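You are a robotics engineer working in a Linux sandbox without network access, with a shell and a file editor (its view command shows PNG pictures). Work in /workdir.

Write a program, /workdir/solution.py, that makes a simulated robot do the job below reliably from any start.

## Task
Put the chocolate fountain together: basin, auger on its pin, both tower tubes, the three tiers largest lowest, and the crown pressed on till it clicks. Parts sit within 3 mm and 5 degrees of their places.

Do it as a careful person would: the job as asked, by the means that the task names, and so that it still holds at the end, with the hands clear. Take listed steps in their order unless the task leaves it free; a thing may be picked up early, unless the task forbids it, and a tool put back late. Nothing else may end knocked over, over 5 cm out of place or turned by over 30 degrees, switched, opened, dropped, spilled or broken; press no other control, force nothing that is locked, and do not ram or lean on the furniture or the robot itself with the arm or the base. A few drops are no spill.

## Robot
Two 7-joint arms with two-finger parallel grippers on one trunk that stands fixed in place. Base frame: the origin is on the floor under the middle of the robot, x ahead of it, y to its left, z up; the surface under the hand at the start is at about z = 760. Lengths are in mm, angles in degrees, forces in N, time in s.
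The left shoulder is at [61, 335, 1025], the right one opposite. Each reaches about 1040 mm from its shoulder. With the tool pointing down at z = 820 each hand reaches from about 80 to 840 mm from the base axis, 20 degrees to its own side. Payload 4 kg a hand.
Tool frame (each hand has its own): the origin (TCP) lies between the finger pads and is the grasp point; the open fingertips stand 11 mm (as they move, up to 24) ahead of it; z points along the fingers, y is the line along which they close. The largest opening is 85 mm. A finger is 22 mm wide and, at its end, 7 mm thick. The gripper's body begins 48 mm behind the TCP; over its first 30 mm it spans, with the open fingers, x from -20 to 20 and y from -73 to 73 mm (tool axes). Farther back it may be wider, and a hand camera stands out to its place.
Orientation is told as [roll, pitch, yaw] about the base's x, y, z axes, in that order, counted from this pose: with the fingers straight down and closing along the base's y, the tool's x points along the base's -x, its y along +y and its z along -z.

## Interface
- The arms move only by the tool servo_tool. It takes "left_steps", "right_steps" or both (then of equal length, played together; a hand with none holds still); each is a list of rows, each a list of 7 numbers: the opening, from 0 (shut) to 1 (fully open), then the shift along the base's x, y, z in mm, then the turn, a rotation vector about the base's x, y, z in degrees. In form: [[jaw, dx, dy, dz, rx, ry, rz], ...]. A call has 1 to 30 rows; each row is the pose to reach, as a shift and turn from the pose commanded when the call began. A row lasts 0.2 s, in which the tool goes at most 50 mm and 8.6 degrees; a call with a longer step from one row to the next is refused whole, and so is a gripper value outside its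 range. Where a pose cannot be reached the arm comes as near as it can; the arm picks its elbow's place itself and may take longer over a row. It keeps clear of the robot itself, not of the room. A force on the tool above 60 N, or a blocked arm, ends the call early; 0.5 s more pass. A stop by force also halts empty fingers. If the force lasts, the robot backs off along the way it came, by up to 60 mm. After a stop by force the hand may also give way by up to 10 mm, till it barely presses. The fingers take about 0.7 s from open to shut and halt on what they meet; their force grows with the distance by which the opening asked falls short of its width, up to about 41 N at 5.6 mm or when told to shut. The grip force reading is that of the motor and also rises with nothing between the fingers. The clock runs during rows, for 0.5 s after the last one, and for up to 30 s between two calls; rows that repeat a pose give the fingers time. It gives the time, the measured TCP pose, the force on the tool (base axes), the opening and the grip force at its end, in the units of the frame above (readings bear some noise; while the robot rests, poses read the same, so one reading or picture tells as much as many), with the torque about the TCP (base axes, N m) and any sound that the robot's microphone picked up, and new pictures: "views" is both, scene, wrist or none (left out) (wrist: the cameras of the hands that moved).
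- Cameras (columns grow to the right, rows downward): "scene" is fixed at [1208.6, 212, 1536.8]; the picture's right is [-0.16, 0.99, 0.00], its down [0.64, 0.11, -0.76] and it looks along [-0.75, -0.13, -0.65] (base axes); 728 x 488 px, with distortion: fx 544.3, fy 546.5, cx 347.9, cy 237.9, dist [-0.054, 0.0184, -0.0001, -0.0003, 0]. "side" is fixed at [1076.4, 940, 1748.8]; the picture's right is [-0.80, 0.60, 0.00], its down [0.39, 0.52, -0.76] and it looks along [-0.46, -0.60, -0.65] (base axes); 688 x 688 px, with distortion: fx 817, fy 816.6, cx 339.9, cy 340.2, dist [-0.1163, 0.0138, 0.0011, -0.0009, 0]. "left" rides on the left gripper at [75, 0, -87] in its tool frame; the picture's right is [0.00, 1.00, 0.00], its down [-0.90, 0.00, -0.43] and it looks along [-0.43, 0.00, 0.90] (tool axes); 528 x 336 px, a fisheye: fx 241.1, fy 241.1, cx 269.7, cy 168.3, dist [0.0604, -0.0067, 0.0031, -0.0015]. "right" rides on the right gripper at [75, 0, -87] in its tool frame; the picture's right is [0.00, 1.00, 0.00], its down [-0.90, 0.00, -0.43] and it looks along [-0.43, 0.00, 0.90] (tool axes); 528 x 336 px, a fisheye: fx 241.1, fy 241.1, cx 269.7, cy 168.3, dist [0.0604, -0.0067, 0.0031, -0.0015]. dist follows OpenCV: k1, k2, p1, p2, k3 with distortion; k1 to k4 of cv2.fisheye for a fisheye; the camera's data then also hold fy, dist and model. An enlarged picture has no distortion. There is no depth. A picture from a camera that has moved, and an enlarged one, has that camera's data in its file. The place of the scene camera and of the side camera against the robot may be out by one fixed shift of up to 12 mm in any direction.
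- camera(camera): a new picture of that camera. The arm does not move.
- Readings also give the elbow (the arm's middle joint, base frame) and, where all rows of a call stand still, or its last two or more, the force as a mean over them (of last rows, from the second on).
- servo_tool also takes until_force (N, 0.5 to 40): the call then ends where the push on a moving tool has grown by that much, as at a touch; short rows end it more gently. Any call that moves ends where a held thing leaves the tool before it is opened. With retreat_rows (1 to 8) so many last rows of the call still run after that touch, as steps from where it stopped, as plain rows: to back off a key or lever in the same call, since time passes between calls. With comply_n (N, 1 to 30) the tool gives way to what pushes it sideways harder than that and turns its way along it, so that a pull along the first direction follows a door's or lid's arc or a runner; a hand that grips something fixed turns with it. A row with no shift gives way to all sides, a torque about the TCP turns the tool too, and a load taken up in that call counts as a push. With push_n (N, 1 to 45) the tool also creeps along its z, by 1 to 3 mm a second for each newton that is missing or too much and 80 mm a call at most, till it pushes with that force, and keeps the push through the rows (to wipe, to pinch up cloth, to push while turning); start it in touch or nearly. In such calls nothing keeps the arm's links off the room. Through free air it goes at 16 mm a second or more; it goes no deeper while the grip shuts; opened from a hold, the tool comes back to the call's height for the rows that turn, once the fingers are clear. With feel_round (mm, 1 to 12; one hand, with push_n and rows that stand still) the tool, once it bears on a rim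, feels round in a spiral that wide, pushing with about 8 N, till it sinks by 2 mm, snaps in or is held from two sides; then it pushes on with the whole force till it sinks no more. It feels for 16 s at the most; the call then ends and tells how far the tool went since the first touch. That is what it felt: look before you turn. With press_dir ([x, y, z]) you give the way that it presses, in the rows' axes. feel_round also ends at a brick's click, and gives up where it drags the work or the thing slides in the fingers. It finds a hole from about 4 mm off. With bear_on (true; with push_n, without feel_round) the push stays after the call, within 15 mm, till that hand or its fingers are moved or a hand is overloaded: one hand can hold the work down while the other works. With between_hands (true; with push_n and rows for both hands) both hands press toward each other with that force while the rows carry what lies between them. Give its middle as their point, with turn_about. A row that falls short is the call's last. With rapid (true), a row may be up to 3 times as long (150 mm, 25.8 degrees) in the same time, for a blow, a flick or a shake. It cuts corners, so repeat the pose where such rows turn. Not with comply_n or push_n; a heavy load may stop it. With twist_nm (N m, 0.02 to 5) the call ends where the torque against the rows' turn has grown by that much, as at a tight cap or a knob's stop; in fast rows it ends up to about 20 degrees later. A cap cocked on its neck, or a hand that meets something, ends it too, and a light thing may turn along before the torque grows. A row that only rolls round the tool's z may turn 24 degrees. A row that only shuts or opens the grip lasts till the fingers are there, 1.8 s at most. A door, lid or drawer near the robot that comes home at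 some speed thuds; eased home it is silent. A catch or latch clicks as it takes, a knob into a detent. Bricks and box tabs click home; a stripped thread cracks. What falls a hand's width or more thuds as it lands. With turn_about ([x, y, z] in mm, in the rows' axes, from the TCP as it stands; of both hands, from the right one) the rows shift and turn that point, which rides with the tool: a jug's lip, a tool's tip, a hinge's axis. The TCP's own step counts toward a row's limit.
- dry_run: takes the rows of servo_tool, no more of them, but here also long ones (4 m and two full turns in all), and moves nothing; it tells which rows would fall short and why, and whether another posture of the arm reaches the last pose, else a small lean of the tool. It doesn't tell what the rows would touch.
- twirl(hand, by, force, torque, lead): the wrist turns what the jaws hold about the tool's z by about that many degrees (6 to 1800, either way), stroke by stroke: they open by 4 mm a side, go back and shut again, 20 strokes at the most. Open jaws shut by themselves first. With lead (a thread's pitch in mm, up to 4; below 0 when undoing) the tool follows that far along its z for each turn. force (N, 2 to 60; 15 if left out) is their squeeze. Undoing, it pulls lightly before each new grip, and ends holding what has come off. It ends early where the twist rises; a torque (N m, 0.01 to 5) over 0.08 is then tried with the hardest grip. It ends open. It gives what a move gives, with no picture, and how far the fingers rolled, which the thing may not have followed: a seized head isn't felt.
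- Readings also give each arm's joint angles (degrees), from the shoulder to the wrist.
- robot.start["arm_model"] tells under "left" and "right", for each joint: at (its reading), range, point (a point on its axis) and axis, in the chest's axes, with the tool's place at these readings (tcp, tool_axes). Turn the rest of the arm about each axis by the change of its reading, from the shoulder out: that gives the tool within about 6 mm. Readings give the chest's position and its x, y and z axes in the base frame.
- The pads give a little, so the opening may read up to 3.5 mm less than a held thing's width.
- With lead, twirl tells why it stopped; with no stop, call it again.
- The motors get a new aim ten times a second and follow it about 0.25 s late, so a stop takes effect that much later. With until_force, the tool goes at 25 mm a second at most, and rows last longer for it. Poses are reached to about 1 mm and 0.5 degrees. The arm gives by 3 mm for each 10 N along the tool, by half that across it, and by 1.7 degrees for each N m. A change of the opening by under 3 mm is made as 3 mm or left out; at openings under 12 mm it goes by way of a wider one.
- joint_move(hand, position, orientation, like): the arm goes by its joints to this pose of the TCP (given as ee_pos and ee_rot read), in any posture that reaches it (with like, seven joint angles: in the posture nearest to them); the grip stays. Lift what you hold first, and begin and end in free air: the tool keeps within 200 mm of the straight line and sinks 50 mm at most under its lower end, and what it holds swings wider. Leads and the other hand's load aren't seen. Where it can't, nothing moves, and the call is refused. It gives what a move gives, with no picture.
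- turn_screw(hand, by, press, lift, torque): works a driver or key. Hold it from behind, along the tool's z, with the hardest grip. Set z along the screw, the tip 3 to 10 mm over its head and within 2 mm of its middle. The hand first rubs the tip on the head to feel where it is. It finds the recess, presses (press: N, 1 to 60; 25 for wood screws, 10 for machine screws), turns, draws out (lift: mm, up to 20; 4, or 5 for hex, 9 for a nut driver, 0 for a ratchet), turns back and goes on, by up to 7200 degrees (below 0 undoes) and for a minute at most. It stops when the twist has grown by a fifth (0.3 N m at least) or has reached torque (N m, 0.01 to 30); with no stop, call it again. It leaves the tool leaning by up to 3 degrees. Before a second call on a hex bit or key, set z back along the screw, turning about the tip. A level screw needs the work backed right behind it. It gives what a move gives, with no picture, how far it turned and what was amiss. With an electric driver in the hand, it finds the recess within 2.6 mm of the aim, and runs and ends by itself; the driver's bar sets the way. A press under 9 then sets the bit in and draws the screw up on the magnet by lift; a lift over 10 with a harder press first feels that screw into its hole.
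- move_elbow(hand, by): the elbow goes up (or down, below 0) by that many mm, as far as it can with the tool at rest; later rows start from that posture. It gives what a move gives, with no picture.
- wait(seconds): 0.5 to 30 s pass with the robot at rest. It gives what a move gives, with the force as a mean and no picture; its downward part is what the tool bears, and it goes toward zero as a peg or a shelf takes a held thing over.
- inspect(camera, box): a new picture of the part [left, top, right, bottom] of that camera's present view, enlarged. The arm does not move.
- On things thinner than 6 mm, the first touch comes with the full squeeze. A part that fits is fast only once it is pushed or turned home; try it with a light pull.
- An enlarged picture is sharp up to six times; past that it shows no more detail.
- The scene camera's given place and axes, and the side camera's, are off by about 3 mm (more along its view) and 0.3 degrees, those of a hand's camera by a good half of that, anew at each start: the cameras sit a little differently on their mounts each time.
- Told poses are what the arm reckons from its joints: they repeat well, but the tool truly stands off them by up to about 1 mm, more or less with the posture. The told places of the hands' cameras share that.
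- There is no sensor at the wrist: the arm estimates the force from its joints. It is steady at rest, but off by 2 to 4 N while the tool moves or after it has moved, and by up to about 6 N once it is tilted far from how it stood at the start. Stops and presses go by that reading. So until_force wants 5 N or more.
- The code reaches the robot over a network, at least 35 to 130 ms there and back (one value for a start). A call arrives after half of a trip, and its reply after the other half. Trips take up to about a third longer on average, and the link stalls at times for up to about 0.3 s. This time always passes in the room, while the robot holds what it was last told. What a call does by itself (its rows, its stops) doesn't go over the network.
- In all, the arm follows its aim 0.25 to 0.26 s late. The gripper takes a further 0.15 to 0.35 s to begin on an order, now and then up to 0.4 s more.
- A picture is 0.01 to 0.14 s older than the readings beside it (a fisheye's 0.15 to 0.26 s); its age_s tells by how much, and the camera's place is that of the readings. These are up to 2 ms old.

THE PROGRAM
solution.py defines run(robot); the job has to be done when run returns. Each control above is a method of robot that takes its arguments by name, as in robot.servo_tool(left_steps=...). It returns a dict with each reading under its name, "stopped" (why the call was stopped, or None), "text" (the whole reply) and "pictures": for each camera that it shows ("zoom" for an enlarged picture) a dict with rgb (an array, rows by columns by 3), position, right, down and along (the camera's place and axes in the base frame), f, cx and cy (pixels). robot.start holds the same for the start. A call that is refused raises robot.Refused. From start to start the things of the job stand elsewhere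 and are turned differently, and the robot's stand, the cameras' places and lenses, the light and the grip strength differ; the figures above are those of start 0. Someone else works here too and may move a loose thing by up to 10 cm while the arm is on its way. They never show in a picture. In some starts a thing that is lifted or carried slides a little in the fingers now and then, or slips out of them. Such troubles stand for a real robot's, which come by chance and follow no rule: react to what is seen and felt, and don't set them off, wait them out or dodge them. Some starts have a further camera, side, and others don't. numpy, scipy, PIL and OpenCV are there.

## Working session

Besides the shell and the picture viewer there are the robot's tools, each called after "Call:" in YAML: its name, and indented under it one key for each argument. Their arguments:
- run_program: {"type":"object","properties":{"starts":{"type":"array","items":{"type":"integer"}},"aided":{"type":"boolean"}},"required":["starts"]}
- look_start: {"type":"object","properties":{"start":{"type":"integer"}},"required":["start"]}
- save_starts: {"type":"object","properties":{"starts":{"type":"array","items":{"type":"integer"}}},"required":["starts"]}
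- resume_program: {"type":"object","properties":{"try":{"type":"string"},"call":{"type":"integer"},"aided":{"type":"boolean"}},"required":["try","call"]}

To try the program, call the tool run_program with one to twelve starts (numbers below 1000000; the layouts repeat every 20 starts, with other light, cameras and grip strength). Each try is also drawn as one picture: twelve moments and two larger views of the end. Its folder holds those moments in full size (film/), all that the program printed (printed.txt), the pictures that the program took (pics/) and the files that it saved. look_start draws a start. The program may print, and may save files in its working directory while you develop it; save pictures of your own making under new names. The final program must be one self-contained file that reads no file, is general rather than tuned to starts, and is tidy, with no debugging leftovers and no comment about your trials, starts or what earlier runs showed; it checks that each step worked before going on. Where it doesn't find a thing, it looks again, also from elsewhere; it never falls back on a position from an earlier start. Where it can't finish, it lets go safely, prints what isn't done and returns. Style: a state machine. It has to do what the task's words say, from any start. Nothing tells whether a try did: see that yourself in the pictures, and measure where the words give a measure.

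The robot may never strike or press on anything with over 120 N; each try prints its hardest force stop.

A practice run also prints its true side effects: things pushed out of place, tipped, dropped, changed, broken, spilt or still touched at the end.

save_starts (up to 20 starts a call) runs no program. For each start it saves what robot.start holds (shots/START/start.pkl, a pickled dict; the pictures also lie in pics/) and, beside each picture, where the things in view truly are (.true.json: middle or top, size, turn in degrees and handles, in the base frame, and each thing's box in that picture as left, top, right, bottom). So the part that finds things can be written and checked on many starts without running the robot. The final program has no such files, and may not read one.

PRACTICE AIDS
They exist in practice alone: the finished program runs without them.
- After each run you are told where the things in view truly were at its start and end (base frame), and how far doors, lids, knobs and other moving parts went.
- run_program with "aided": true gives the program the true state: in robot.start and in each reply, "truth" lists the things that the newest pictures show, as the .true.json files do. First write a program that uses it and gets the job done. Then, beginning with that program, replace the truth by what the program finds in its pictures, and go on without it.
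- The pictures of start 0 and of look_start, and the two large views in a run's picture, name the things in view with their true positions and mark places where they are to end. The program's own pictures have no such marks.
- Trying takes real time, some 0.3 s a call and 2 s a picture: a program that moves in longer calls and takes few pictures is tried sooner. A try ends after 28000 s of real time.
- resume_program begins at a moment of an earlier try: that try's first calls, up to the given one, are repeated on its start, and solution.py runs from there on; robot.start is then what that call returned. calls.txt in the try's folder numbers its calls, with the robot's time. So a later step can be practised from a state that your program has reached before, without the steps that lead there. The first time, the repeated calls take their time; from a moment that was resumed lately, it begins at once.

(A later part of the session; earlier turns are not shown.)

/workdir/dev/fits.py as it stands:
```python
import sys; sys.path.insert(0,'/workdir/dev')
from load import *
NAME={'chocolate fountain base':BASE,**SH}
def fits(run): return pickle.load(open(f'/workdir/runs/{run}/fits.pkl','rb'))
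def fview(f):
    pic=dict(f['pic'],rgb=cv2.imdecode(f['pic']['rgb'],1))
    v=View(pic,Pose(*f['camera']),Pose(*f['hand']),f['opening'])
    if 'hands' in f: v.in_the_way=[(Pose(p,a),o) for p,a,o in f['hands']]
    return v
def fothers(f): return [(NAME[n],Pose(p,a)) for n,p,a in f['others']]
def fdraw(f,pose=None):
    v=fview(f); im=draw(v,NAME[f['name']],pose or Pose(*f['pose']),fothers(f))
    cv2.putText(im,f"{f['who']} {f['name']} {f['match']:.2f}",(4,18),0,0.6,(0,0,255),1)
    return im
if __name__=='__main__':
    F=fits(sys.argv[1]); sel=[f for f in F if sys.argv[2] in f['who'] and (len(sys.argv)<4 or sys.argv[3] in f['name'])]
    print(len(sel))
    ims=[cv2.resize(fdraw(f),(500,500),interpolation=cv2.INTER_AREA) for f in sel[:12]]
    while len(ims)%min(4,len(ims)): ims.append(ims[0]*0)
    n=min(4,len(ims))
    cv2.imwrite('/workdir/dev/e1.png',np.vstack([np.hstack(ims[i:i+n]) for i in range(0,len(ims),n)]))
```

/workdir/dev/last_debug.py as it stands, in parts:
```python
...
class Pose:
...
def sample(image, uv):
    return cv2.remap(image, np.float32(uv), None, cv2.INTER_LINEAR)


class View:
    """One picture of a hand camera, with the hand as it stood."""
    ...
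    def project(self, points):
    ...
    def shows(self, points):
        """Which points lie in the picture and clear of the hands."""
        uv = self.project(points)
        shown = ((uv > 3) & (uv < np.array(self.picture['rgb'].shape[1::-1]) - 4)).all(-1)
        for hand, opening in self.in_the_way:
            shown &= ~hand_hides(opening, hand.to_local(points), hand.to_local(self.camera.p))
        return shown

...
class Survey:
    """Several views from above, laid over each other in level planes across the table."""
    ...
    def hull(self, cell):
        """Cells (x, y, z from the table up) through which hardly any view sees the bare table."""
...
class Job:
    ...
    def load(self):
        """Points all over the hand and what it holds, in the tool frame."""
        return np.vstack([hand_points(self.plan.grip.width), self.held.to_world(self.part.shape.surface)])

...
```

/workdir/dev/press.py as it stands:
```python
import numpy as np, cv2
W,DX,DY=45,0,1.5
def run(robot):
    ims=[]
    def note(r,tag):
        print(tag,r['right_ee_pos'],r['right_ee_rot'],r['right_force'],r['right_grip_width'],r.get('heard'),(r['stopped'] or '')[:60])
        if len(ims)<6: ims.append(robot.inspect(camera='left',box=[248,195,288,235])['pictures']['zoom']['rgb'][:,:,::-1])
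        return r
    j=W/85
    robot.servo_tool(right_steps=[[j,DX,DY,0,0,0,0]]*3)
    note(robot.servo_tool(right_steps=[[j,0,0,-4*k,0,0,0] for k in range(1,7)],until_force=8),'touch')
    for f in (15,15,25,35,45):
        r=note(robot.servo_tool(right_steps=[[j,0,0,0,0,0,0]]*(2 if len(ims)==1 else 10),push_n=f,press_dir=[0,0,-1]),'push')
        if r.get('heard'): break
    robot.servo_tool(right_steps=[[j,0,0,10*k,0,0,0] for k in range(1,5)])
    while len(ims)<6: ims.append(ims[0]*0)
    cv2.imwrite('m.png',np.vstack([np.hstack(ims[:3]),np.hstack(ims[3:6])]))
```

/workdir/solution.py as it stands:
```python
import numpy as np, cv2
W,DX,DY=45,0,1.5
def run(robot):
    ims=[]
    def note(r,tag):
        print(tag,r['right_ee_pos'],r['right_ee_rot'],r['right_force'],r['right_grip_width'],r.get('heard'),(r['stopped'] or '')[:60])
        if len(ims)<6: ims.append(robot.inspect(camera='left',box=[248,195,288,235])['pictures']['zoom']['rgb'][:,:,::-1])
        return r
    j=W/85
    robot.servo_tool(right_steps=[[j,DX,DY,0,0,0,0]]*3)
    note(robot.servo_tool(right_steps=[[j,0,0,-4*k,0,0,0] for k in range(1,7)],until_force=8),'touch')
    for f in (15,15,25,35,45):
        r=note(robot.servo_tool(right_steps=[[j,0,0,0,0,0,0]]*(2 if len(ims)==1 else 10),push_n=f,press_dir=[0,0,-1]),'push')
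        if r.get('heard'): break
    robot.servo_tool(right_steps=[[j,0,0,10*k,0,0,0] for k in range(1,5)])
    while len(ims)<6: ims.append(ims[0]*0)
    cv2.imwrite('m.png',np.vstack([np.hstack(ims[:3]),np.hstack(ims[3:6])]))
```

View /workdir/runs/014_start47/m.png

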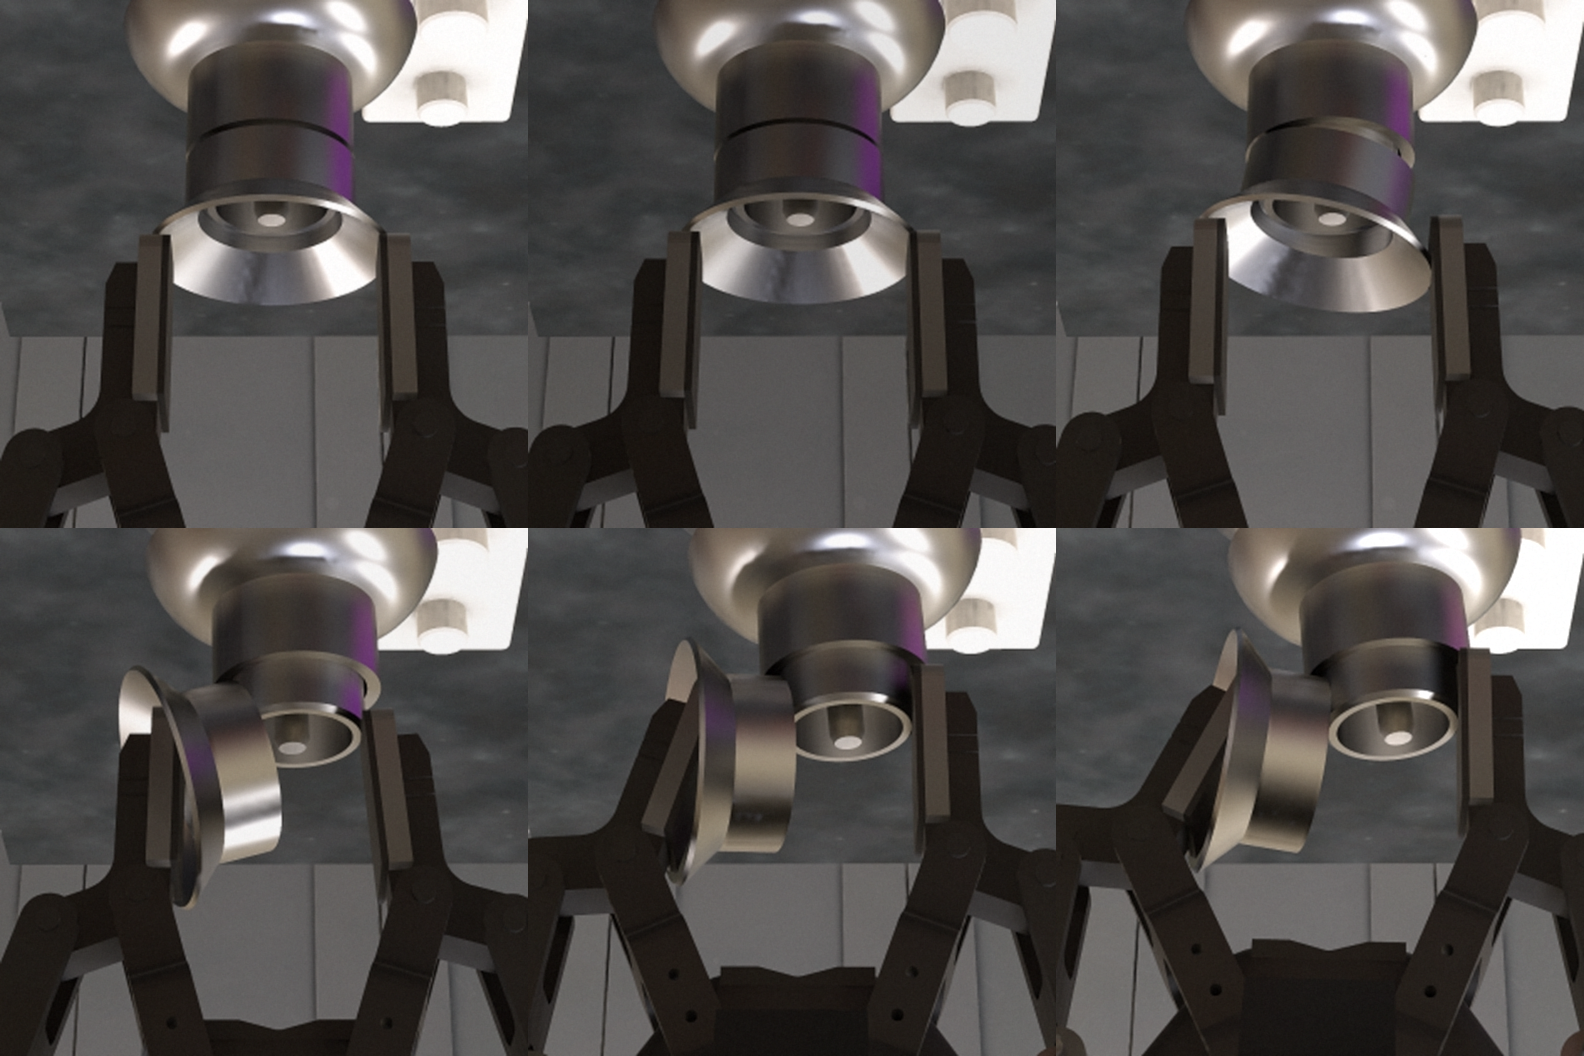

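```bash
cd /workdir; sed -i 's/^W,DX,DY=.*/W,DX,DY=20,0,2.5/' dev/press.py; cp dev/press.py solution.py
```

```text
(no output)
```

Call:
resume_program:
  try: "012_start47"
  call: 486

```text
start 47: the program ran to its end; ended at 835 s after 12 calls; force stops 0; side effects: none; picture: runs/015_start47/film.png
truly, at the start (base frame, mm): fountain basin middle [487.0, 268.0, 778.0], turned -74.0 degrees; auger middle [520.0, -80.0, 842.0], turned -90.0 degrees; wide tower tube middle [481.0, -334.0, 798.0], turned 103.0 degrees; large fountain tier middle [462.0, 544.0, 779.0], turned 86.0 degrees; narrow tower tube middle [544.0, -268.0, 804.0], turned 105.0 degrees; medium fountain tier middle [419.0, -82.0, 780.0], turned -88.0 degrees; small fountain tier middle [434.0, -187.0, 777.0], turned -91.0 degrees; fountain crown middle [400.0, -298.0, 771.0], turned 16.0 degrees; spray bottle trigger middle [678.0, -358.0, 985.0], turned to -0.0 degrees (shut 0.0, open 20.0); chocolate fountain base middle [455.0, 70.0, 802.0], turned -90.0 degrees; spray bottle middle [660.0, -390.0, 895.0], turned -120.0 degrees; drying stand middle [520.0, -140.0, 773.0], turned -90.0 degrees; turntable plate middle [712.0, 220.0, 871.0], turned to -0.0 degrees (shut 0.0, open 360.0); clear tape roll middle [660.0, -150.0, 772.0], turned 110.0 degrees; brown tape roll middle [645.0, -20.0, 772.0], turned 110.0 degrees; cake turntable middle [712.0, 220.0, 807.0], turned 90.0 degrees
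truly, at the end (base frame, mm): fountain basin middle [455.0, 71.0, 828.0], turned -120.0 degrees; auger middle [455.0, 70.0, 896.0], turned -90.0 degrees; large fountain tier middle [455.0, 72.0, 866.0], turned 56.0 degrees; narrow tower tube middle [455.0, 71.0, 919.0], turned 165.0 degrees; medium fountain tier middle [455.0, 71.0, 906.0], turned -88.0 degrees; small fountain tier middle [455.0, 70.0, 933.0], turned -59.0 degrees; fountain crown middle [455.0, 71.0, 963.0], turned -15.0 degrees; chocolate fountain base middle [455.0, 70.0, 802.0], turned -90.0 degrees; brown tape roll middle [645.0, -20.0, 772.0], turned 110.0 degrees; turntable plate middle [712.0, 220.0, 871.0], turned to -0.0 degrees (shut 0.0, open 360.0); drying stand middle [520.0, -140.0, 773.0], turned -90.0 degrees; cake turntable middle [712.0, 220.0, 807.0], turned 90.0 degrees; clear tape roll middle [660.0, -150.0, 772.0], turned 110.0 degrees; tape hub middle [665.0, 485.0, 781.0], turned 120.0 degrees; large purple rag middle [815.0, -40.0, 773.0], its own corners [[850.0, 127.0, 778.0], [717.0, -54.0, 760.0], [802.0, -191.0, 766.0], [886.0, -36.0, 766.0]], 32% lying open
truly, parts that move: spray bottle trigger turns from 0 (shut) to 20 (open) degrees: -0 at the start, -0 to -0 on the way, -0 at the end; turntable plate turns from 0 (shut) to 360 (open) degrees: -0 at the start, -0 to -0 on the way, -0 at the end
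touch [455.2, 73.7, 994.0] [0.3, 0.3, -90.0] [-1.5, -0.1, 2.1] 19.6 None stopped in row 6 (right hand): the force on the tool changed
push [455.7, 74.4, 992.9] [0.2, 0.2, -90.0] [-1.2, -0.2, 9.1] 20.0 None 
push [456.1, 74.3, 989.7] [0.3, 0.3, -90.1] [-1.6, -0.7, 14.8] 20.4 None 
push [455.2, 74.4, 988.5] [0.4, 0.6, -90.2] [-2.8, -1.6, 24.2] 17.6 None 
push [455.4, 75.6, 987.7] [0.3, 0.7, -90.1] [-4.0, -2.9, 34.6] 17.9 snap
```

View /workdir/runs/015_start47/m.png

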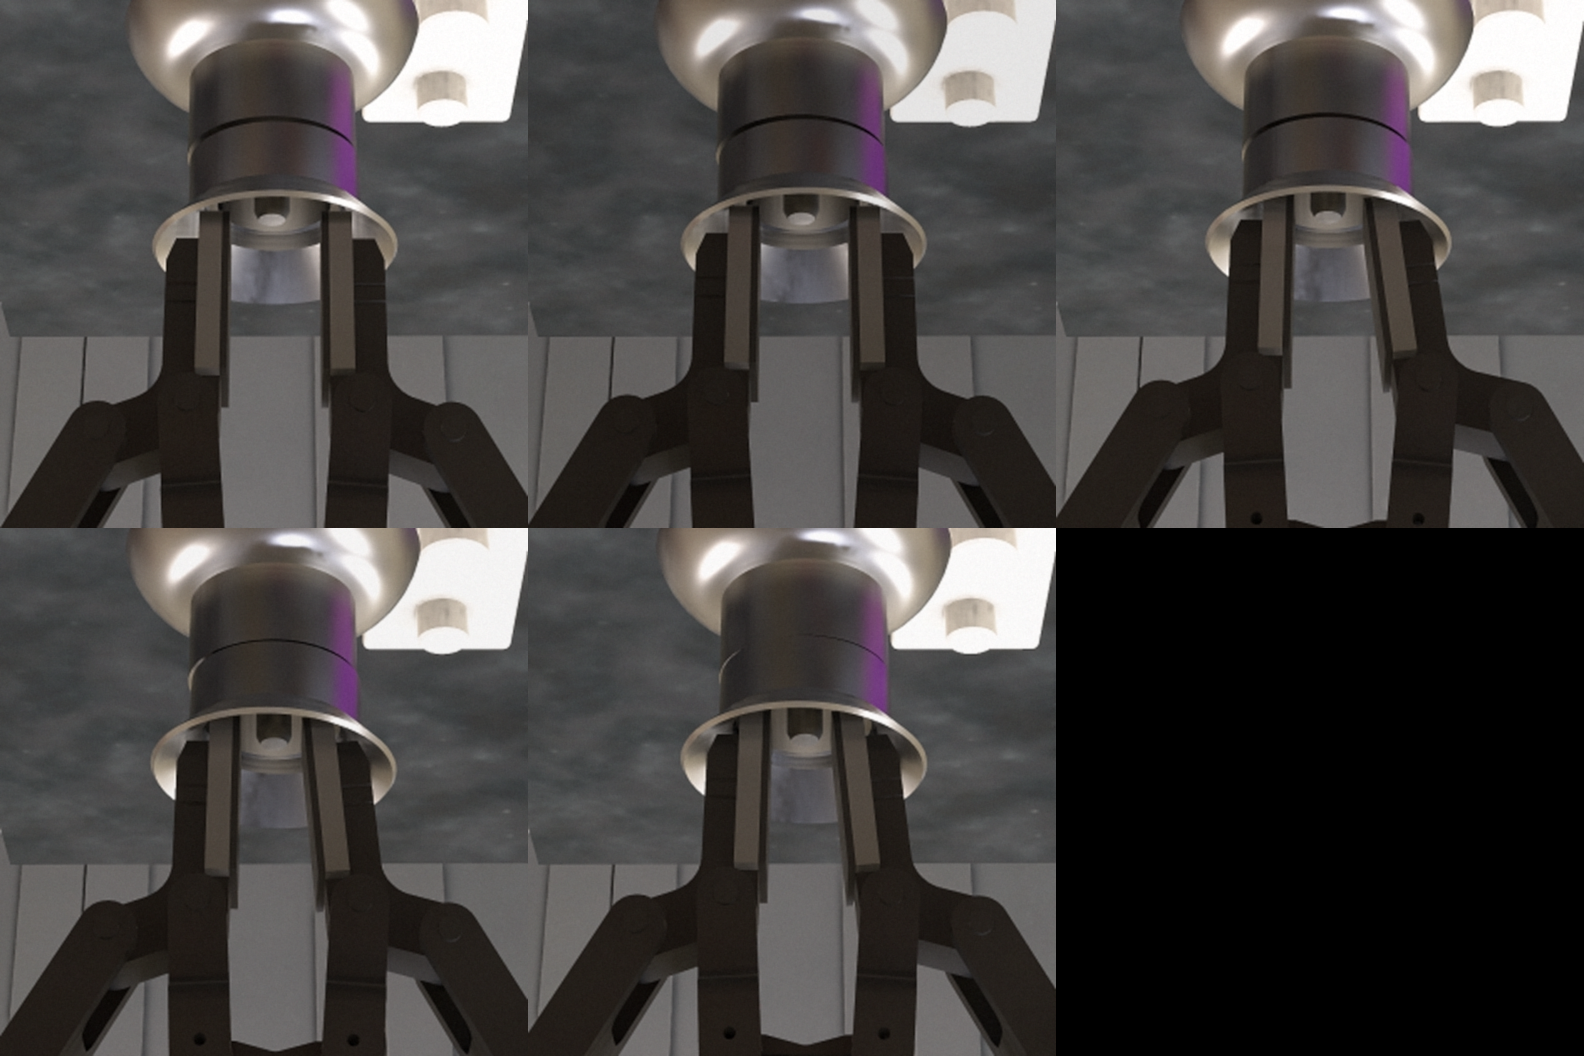

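```bash
cd /workdir; sed -i 's/^W,DX,DY=.*/W,DX,DY=33,-2,1.5/' dev/press.py; cp dev/press.py solution.py
```

```text
(no output)
```

Call:
resume_program:
  try: "012_start47"
  call: 486

```text
start 47: the program ran to its end; ended at 834 s after 12 calls; force stops 0; side effects: none; picture: runs/016_start47/film.png
truly, at the start (base frame, mm): fountain basin middle [487.0, 268.0, 778.0], turned -74.0 degrees; auger middle [520.0, -80.0, 842.0], turned -90.0 degrees; wide tower tube middle [481.0, -334.0, 798.0], turned 103.0 degrees; large fountain tier middle [462.0, 544.0, 779.0], turned 86.0 degrees; narrow tower tube middle [544.0, -268.0, 804.0], turned 105.0 degrees; medium fountain tier middle [419.0, -82.0, 780.0], turned -88.0 degrees; small fountain tier middle [434.0, -187.0, 777.0], turned -91.0 degrees; fountain crown middle [400.0, -298.0, 771.0], turned 16.0 degrees; spray bottle trigger middle [678.0, -358.0, 985.0], turned to -0.0 degrees (shut 0.0, open 20.0); chocolate fountain base middle [455.0, 70.0, 802.0], turned -90.0 degrees; spray bottle middle [660.0, -390.0, 895.0], turned -120.0 degrees; drying stand middle [520.0, -140.0, 773.0], turned -90.0 degrees; turntable plate middle [712.0, 220.0, 871.0], turned to -0.0 degrees (shut 0.0, open 360.0); clear tape roll middle [660.0, -150.0, 772.0], turned 110.0 degrees; brown tape roll middle [645.0, -20.0, 772.0], turned 110.0 degrees; cake turntable middle [712.0, 220.0, 807.0], turned 90.0 degrees
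truly, at the end (base frame, mm): fountain basin middle [455.0, 71.0, 828.0], turned -120.0 degrees; auger middle [455.0, 70.0, 896.0], turned -90.0 degrees; large fountain tier middle [455.0, 71.0, 866.0], turned 56.0 degrees; narrow tower tube middle [455.0, 71.0, 919.0], turned 166.0 degrees; medium fountain tier middle [456.0, 71.0, 906.0], turned -88.0 degrees; small fountain tier middle [455.0, 71.0, 933.0], turned -59.0 degrees; fountain crown middle [455.0, 71.0, 963.0], turned -14.0 degrees; chocolate fountain base middle [455.0, 70.0, 802.0], turned -90.0 degrees; brown tape roll middle [645.0, -20.0, 772.0], turned 110.0 degrees; drying stand middle [520.0, -140.0, 773.0], turned -90.0 degrees; turntable plate middle [712.0, 220.0, 871.0], turned to -0.0 degrees (shut 0.0, open 360.0); cake turntable middle [712.0, 220.0, 807.0], turned 90.0 degrees; clear tape roll middle [660.0, -150.0, 772.0], turned 110.0 degrees; tape hub middle [665.0, 485.0, 781.0], turned 120.0 degrees; large purple rag middle [815.0, -40.0, 773.0], its own corners [[850.0, 127.0, 778.0], [717.0, -54.0, 760.0], [802.0, -191.0, 766.0], [886.0, -36.0, 766.0]], 32% lying open
truly, parts that move: spray bottle trigger turns from 0 (shut) to 20 (open) degrees: -0 at the start, -0 to -0 on the way, -0 at the end; turntable plate turns from 0 (shut) to 360 (open) degrees: -0 at the start, -0 to -0 on the way, -0 at the end
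touch [453.0, 72.8, 998.1] [0.0, 0.0, -90.0] [-1.5, 0.9, 2.1] 33.1 None stopped in row 6 (right hand): the force on the tool changed
push [453.0, 72.7, 997.6] [0.1, 0.3, -90.0] [-1.9, 0.1, 10.8] 33.1 None 
push [453.4, 73.1, 997.0] [0.1, 0.5, -90.0] [-2.4, -0.4, 14.4] 33.5 None 
push [453.6, 73.7, 995.9] [0.5, 0.7, -90.0] [-3.2, -1.5, 24.6] 34.1 None 
push [454.2, 76.2, 985.3] [1.6, 1.1, -89.8] [-3.0, -0.3, 29.8] 39.3 snap
```

View /workdir/runs/016_start47/m.png

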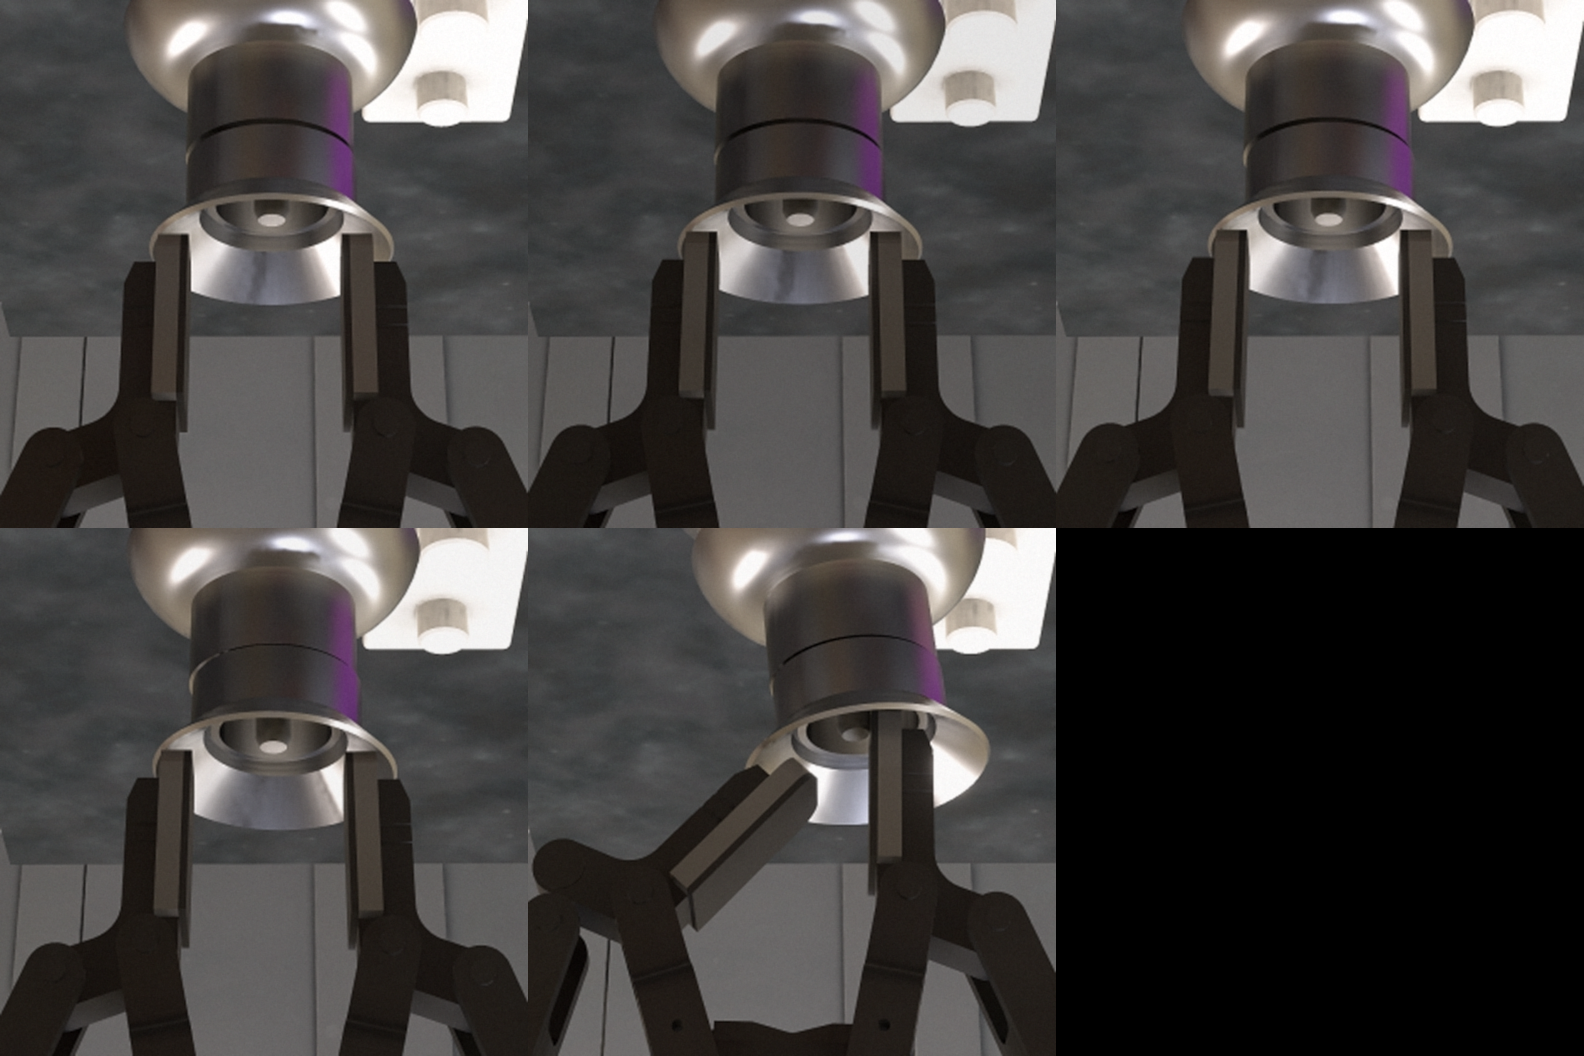

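```bash
cd /workdir/dev; ls ../runs/012_start55/*.pkl; cat > hullview.py <<'E'
from fits import *
def load_survey(path):
    D=pickle.load(open(path,'rb'))
    views=[View(p,Pose(*c),Pose(*h),o) for p,c,h,o in D['views']]
    return D,Survey(views)
def hull_picture(S,solid,cell=6,k=1.2):
    laid=S.lay(TABLE+20,7,2.0)
    top=(solid*np.arange(1,solid.shape[2]+1)).max(2)*cell
    im=cv2.applyColorMap(np.uint8(np.clip(top*1.6,0,255)),cv2.COLORMAP_JET)*(top>0)[...,None]
    return cv2.resize(im,None,fx=cell*k,fy=cell*k,interpolation=cv2.INTER_NEAREST)
def ortho(S,z,k=1.2):
    xs=S.CORNER[0]+np.arange(int(780*k))/k; ys=S.CORNER[1]+np.arange(int(1524*k))/k
    P=np.dstack([*np.meshgrid(xs,ys,indexing='ij'),np.full((len(xs),len(ys)),z)])
    acc=0;W=0
    for v in S.views:
        w=cv2.resize(np.float32(v.shows(P[::8,::8])),P.shape[1::-1])/(1+((P[...,:2]-v.camera.p[:2])**2).sum(-1)/400**2)**8
        acc=acc+np.float32(sample(v.picture['rgb'],v.project(P)))*w[...,None]; W=W+w
    return np.uint8(acc/(W[...,None]+1e-9))[:,:,::-1]
if __name__=='__main__':
    D,S=load_survey(sys.argv[1]); solid=S.hull(6)
    a=ortho(S,784); b=hull_picture(S,solid)[:a.shape[0],:a.shape[1]]
    b=np.roll(b,(-3,-3),(0,1))
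    cv2.imwrite('e1.png',np.vstack([a,np.uint8(a*.5+b*.5)]))
E
python3 hullview.py $(ls ../runs/012_start55/survey*.pkl | head -1)
```

```text
../runs/012_start55/fits.pkl
../runs/012_start55/survey123.pkl
../runs/012_start55/survey306.pkl
../runs/012_start55/survey379.pkl
```

View /workdir/dev/e1.png

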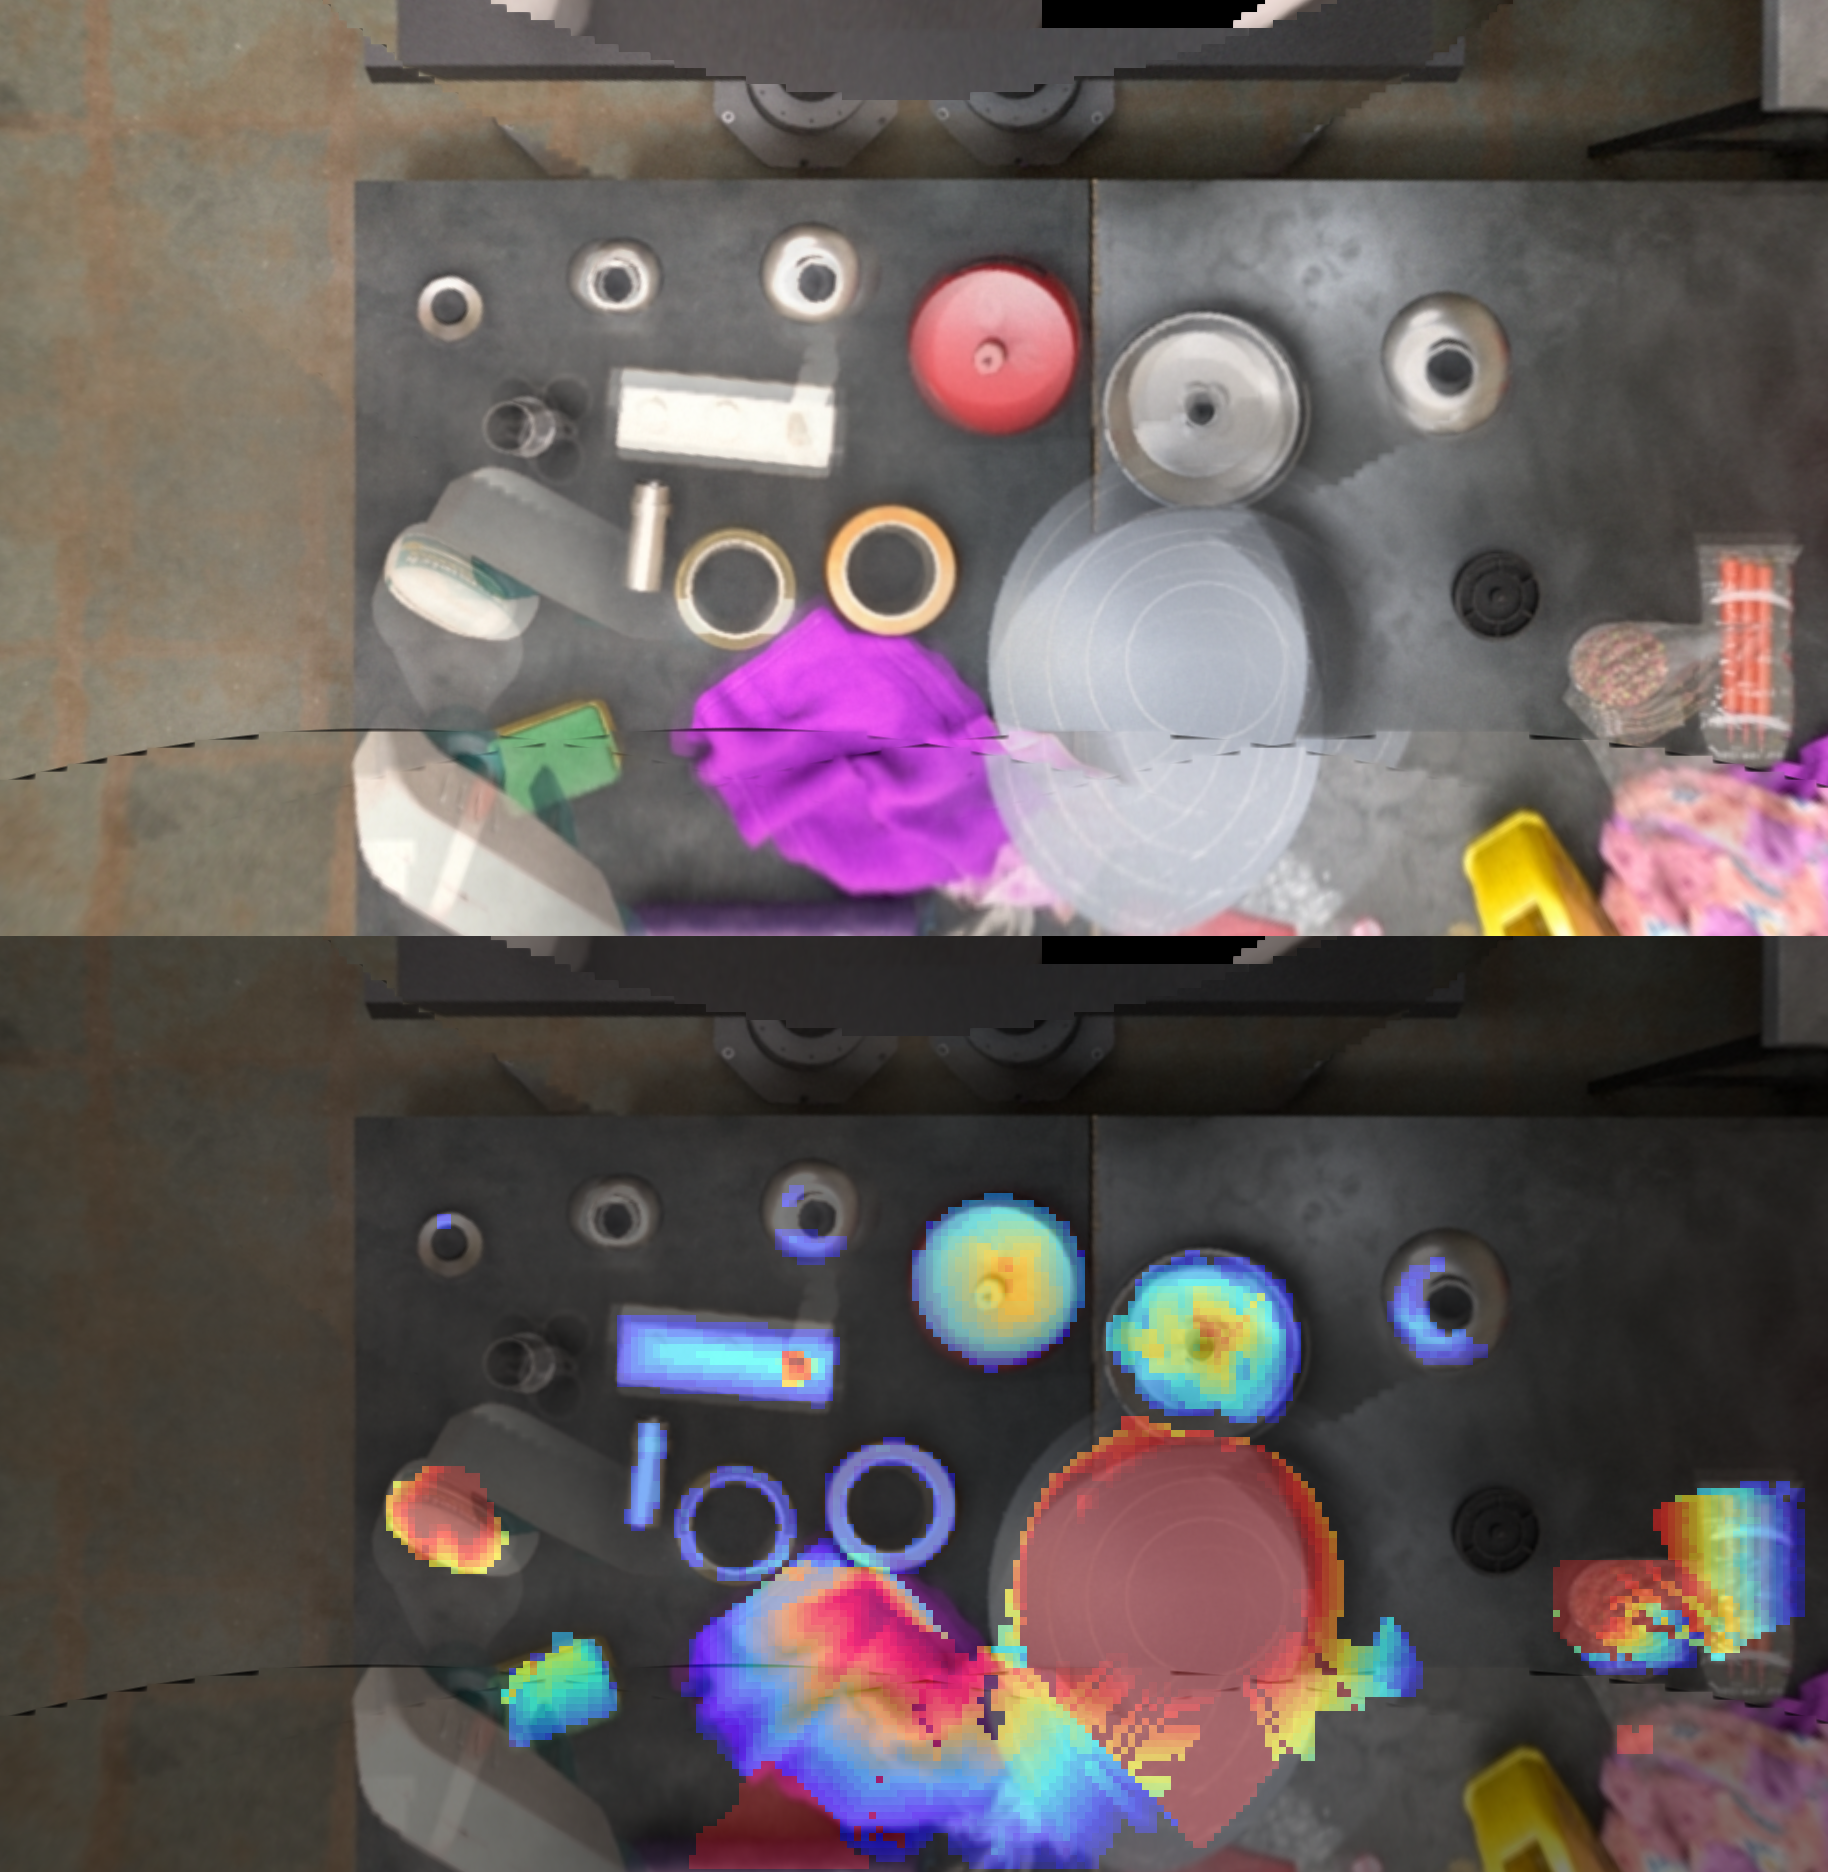

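```bash
cd /workdir && ls && wc -l src/* dev/* && cat dev/build.sh && cat src/1_geometry.py src/2_shapes.py
```

```text
__pycache__
dev
pics
runs
shots
solution.py
src
start0
      89 src/1_geometry.py
      78 src/2_shapes.py
      45 src/2b_hand.py
     125 src/2c_parts.py
     174 src/3_vision.py
     126 src/4_survey.py
     183 src/5_arm.py
     105 src/6_plan.py
     421 src/7_job.py
       6 dev/a.txt
       8 dev/b.txt
       6 dev/build.sh
      91 dev/collect.py
      80 dev/debug.py
   20275 dev/e1.png
   18738 dev/e2.png
    9295 dev/e3.png
   10102 dev/e_foot.png
    9099 dev/e_own.png
    9357 dev/e_side.png
       8 dev/ex1.py
       7 dev/ex2.py
      21 dev/ex3.py
      21 dev/ex4.py
       6 dev/ex5.py
      44 dev/fit1.py
      21 dev/fits.py
       0 dev/fix21.pkl
       0 dev/fix24.pkl
       1 dev/fix26.pkl
       1 dev/fix28.pkl
       0 dev/fix30.pkl
       2 dev/fix31.pkl
       0 dev/fix35.pkl
       2 dev/fix36.pkl
      23 dev/hullview.py
    1426 dev/last_debug.py
      43 dev/lib0.py
      33 dev/load.py
   10694 dev/m_right.png
   16747 dev/m_scene.png
      17 dev/mont.py
      17 dev/press.py
      48 dev/proto.py
       9 dev/summ.py
      29 dev/t1.py
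      19 dev/t10.py
       9 dev/t11.py
      19 dev/t12.py
      40 dev/t13.py
       5 dev/t14.py
       6 dev/t15.py
      26 dev/t2.py
      11 dev/t3.py
      21 dev/t4.py
      22 dev/t5.py
      21 dev/t6.py
      23 dev/t7.py
      19 dev/t8.py
      18 dev/t9.py
  107882 total
#!/bin/sh
cd /workdir
export LC_ALL=C
cat src/1_*.py src/2_*.py src/2b*.py src/2c*.py src/[3-7]_*.py > solution.py
[ "$1" = debug ] && cat dev/debug.py >> solution.py
python3 -m py_compile solution.py && wc -l solution.py
"""Puts the chocolate fountain together, part by part, with the two hand cameras as its eyes.

Lengths are in mm, angles in degrees and forces in N. A part's own frame has its origin in
the middle of its foot and its z along its axis.
"""
from dataclasses import dataclass
from functools import cache, cached_property

import cv2
import numpy as np
from scipy import ndimage
from scipy.spatial.transform import Rotation

UP = np.array([0.0, 0.0, 1.0])
FINGERS_DOWN = np.diag([-1.0, 1.0, -1.0])
TABLE = 760.0
STAND = 12.0                    # thickness of the drying stand that parts may be on
SIDE = {'left': 1, 'right': -1}


# ---------------------------------------------------------------------------- geometry

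def rotation(vector):
    return Rotation.from_rotvec(vector, degrees=True).as_matrix()


def rotation_vector(matrix):
    return Rotation.from_matrix(matrix).as_rotvec(degrees=True)


def hand_axes(yaw, lean=0.0):
    """Tool axes for fingers that point down, leant toward the camera's side, then yawed."""
    return Rotation.from_euler('ZY', [yaw, lean], degrees=True).as_matrix() @ FINGERS_DOWN


def unit(v):
    return v / (np.linalg.norm(v, axis=-1, keepdims=True) + 1e-12)


def angle_between(a, b):
    return float(np.degrees(np.arccos(np.clip(unit(a) @ unit(b), -1, 1))))


def wrap(angle, period=360.0):
    return (angle + period / 2) % period - period / 2


class Pose:
    def __init__(self, p, axes=np.eye(3)):
        self.p = np.array(p, float)
        self.axes = np.array(axes, float)

    def __matmul__(self, other):
        return Pose(self.to_world(other.p), self.axes @ other.axes)

    def to_world(self, points):
        return points @ self.axes.T + self.p

    def to_local(self, points):
        return (points - self.p) @ self.axes

    def inverse(self):
        return Pose(-self.p @ self.axes, self.axes.T)

    def shifted(self, by):
        return Pose(self.p + by, self.axes)

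    def nudged(self, q):
        """Shifted by q[:3] and turned by q[3:], both in the pose's own axes."""
        return self @ Pose(q[:3], rotation(q[3:]))

    def toward(self, other, share):
        turn = rotation_vector(other.axes @ self.axes.T)
        return Pose(self.p + share * (other.p - self.p), rotation(share * turn) @ self.axes)

    def gap_to(self, other):
        """Distance and angle to the other pose."""
        turn = rotation_vector(other.axes @ self.axes.T)
        return float(np.linalg.norm(other.p - self.p)), float(np.linalg.norm(turn))

    @property
    def z(self):
        return self.axes[:, 2]

    @property
    def yaw(self):
        return float(np.degrees(np.arctan2(self.axes[1, 0], self.axes[0, 0])))


# ---------------------------------------------------------------------------- shapes

def circle(radius, height):
    """Points on a ring round the z axis, and the ring's direction at each."""
    a = np.linspace(0, 2 * np.pi, int(np.clip(2.5 * radius, 20, 80)), endpoint=False)
    return (np.stack([radius * np.cos(a), radius * np.sin(a), 0 * a + height], 1),
            np.stack([-np.sin(a), np.cos(a), 0 * a], 1))


def segment(a, b, spacing=2.0):
    """Points on a straight edge, and its direction at each."""
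    a, b = np.array(a, float), np.array(b, float)
    n = max(2, int(np.linalg.norm(b - a) / spacing))
    return a + np.outer((np.arange(n) + 0.5) / n, b - a), np.tile(unit(b - a), (n, 1))


class Shape:
    """A turned body: its section in (radius, height), its straight walls and its sharp rings, plain and fine."""

    CELL, AROUND = 0.25, 80

    def __init__(self, section, rings, walls=(), fine_rings=(), other_edges=()):
        self.section = self.envelope = np.array(section, float)
        self.radius, self.height = self.section.max(0)
        self.slender = self.height > 3 * self.radius
        self.walls = walls
        self.edges = [circle(*ring) for ring in rings] + list(other_edges)
        self.fine_edges = [circle(*ring) for ring in fine_rings]
        cells = np.zeros((int(self.height / self.CELL) + 9, int(self.radius / self.CELL) + 5), np.uint8)
        cv2.fillPoly(cells, [np.int32(np.round(self.section / self.CELL) + [0, 4])], 1)
        self.solid = cv2.erode(cells, np.ones((3, 3), np.uint8)) > 0

    def contours(self, eye):
        """The lines along which the smooth faces turn away from the eye."""
        reach, bearing = np.hypot(eye[0], eye[1]), np.arctan2(eye[1], eye[0])
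        lines = []
        for radius, low, high in self.walls:
            if reach > 1.5 * radius:
                for a in bearing + np.array([1, -1]) * np.arccos(radius / reach):
                    x, y = radius * np.cos(a), radius * np.sin(a)
                    lines.append(segment([x, y, low], [x, y, high]))
        return lines

    def outline(self, eye, fine=True):
        """Points and directions of the edges and contours."""
        lines = self.edges + self.contours(eye) + (self.fine_edges if fine else [])
        return tuple(np.vstack(rows) for rows in zip(*lines))

    def contains(self, points):
        column = np.minimum(np.hypot(points[..., 0], points[..., 1]) / self.CELL, self.solid.shape[1] - 1)
        row = np.clip(points[..., 2] / self.CELL + 4, 0, self.solid.shape[0] - 1)
        return self.solid[np.int32(row + 0.5), np.int32(column + 0.5)]

    def hides(self, points, eye):
        """Which of the points the body hides from the eye (all in the body's frame)."""
        rays = unit(eye - points)
        size = np.hypot(self.radius, self.height / 2)
        nearest = (([0, 0, self.height / 2] - points) * rays).sum(1)
        steps = np.maximum(nearest - size, 0.5)[:, None] + np.arange(0, 2 * size, 0.7)
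        return self.contains(points[:, None] + steps[..., None] * rays[:, None]).any(1)

    @cached_property
    def distances(self):
        free = np.ones((int(self.height) + 2 * self.AROUND, int(self.radius) + self.AROUND), np.uint8)
        cv2.fillPoly(free, [np.int32(np.round(self.envelope) + [0, self.AROUND])], 0)
        return ndimage.distance_transform_edt(free)

    def distance(self, points):
        """How far the points are from the body, up to AROUND."""
        column = np.minimum(np.hypot(points[..., 0], points[..., 1]), self.distances.shape[1] - 1)
        row = np.clip(points[..., 2] + self.AROUND, 0, self.distances.shape[0] - 1)
        return self.distances[np.int32(row + 0.5), np.int32(column + 0.5)]

    @cached_property
    def surface(self):
        return np.vstack([circle(r, z)[0][::2] for r, z in self.envelope if r > 0.4 * self.radius])
```

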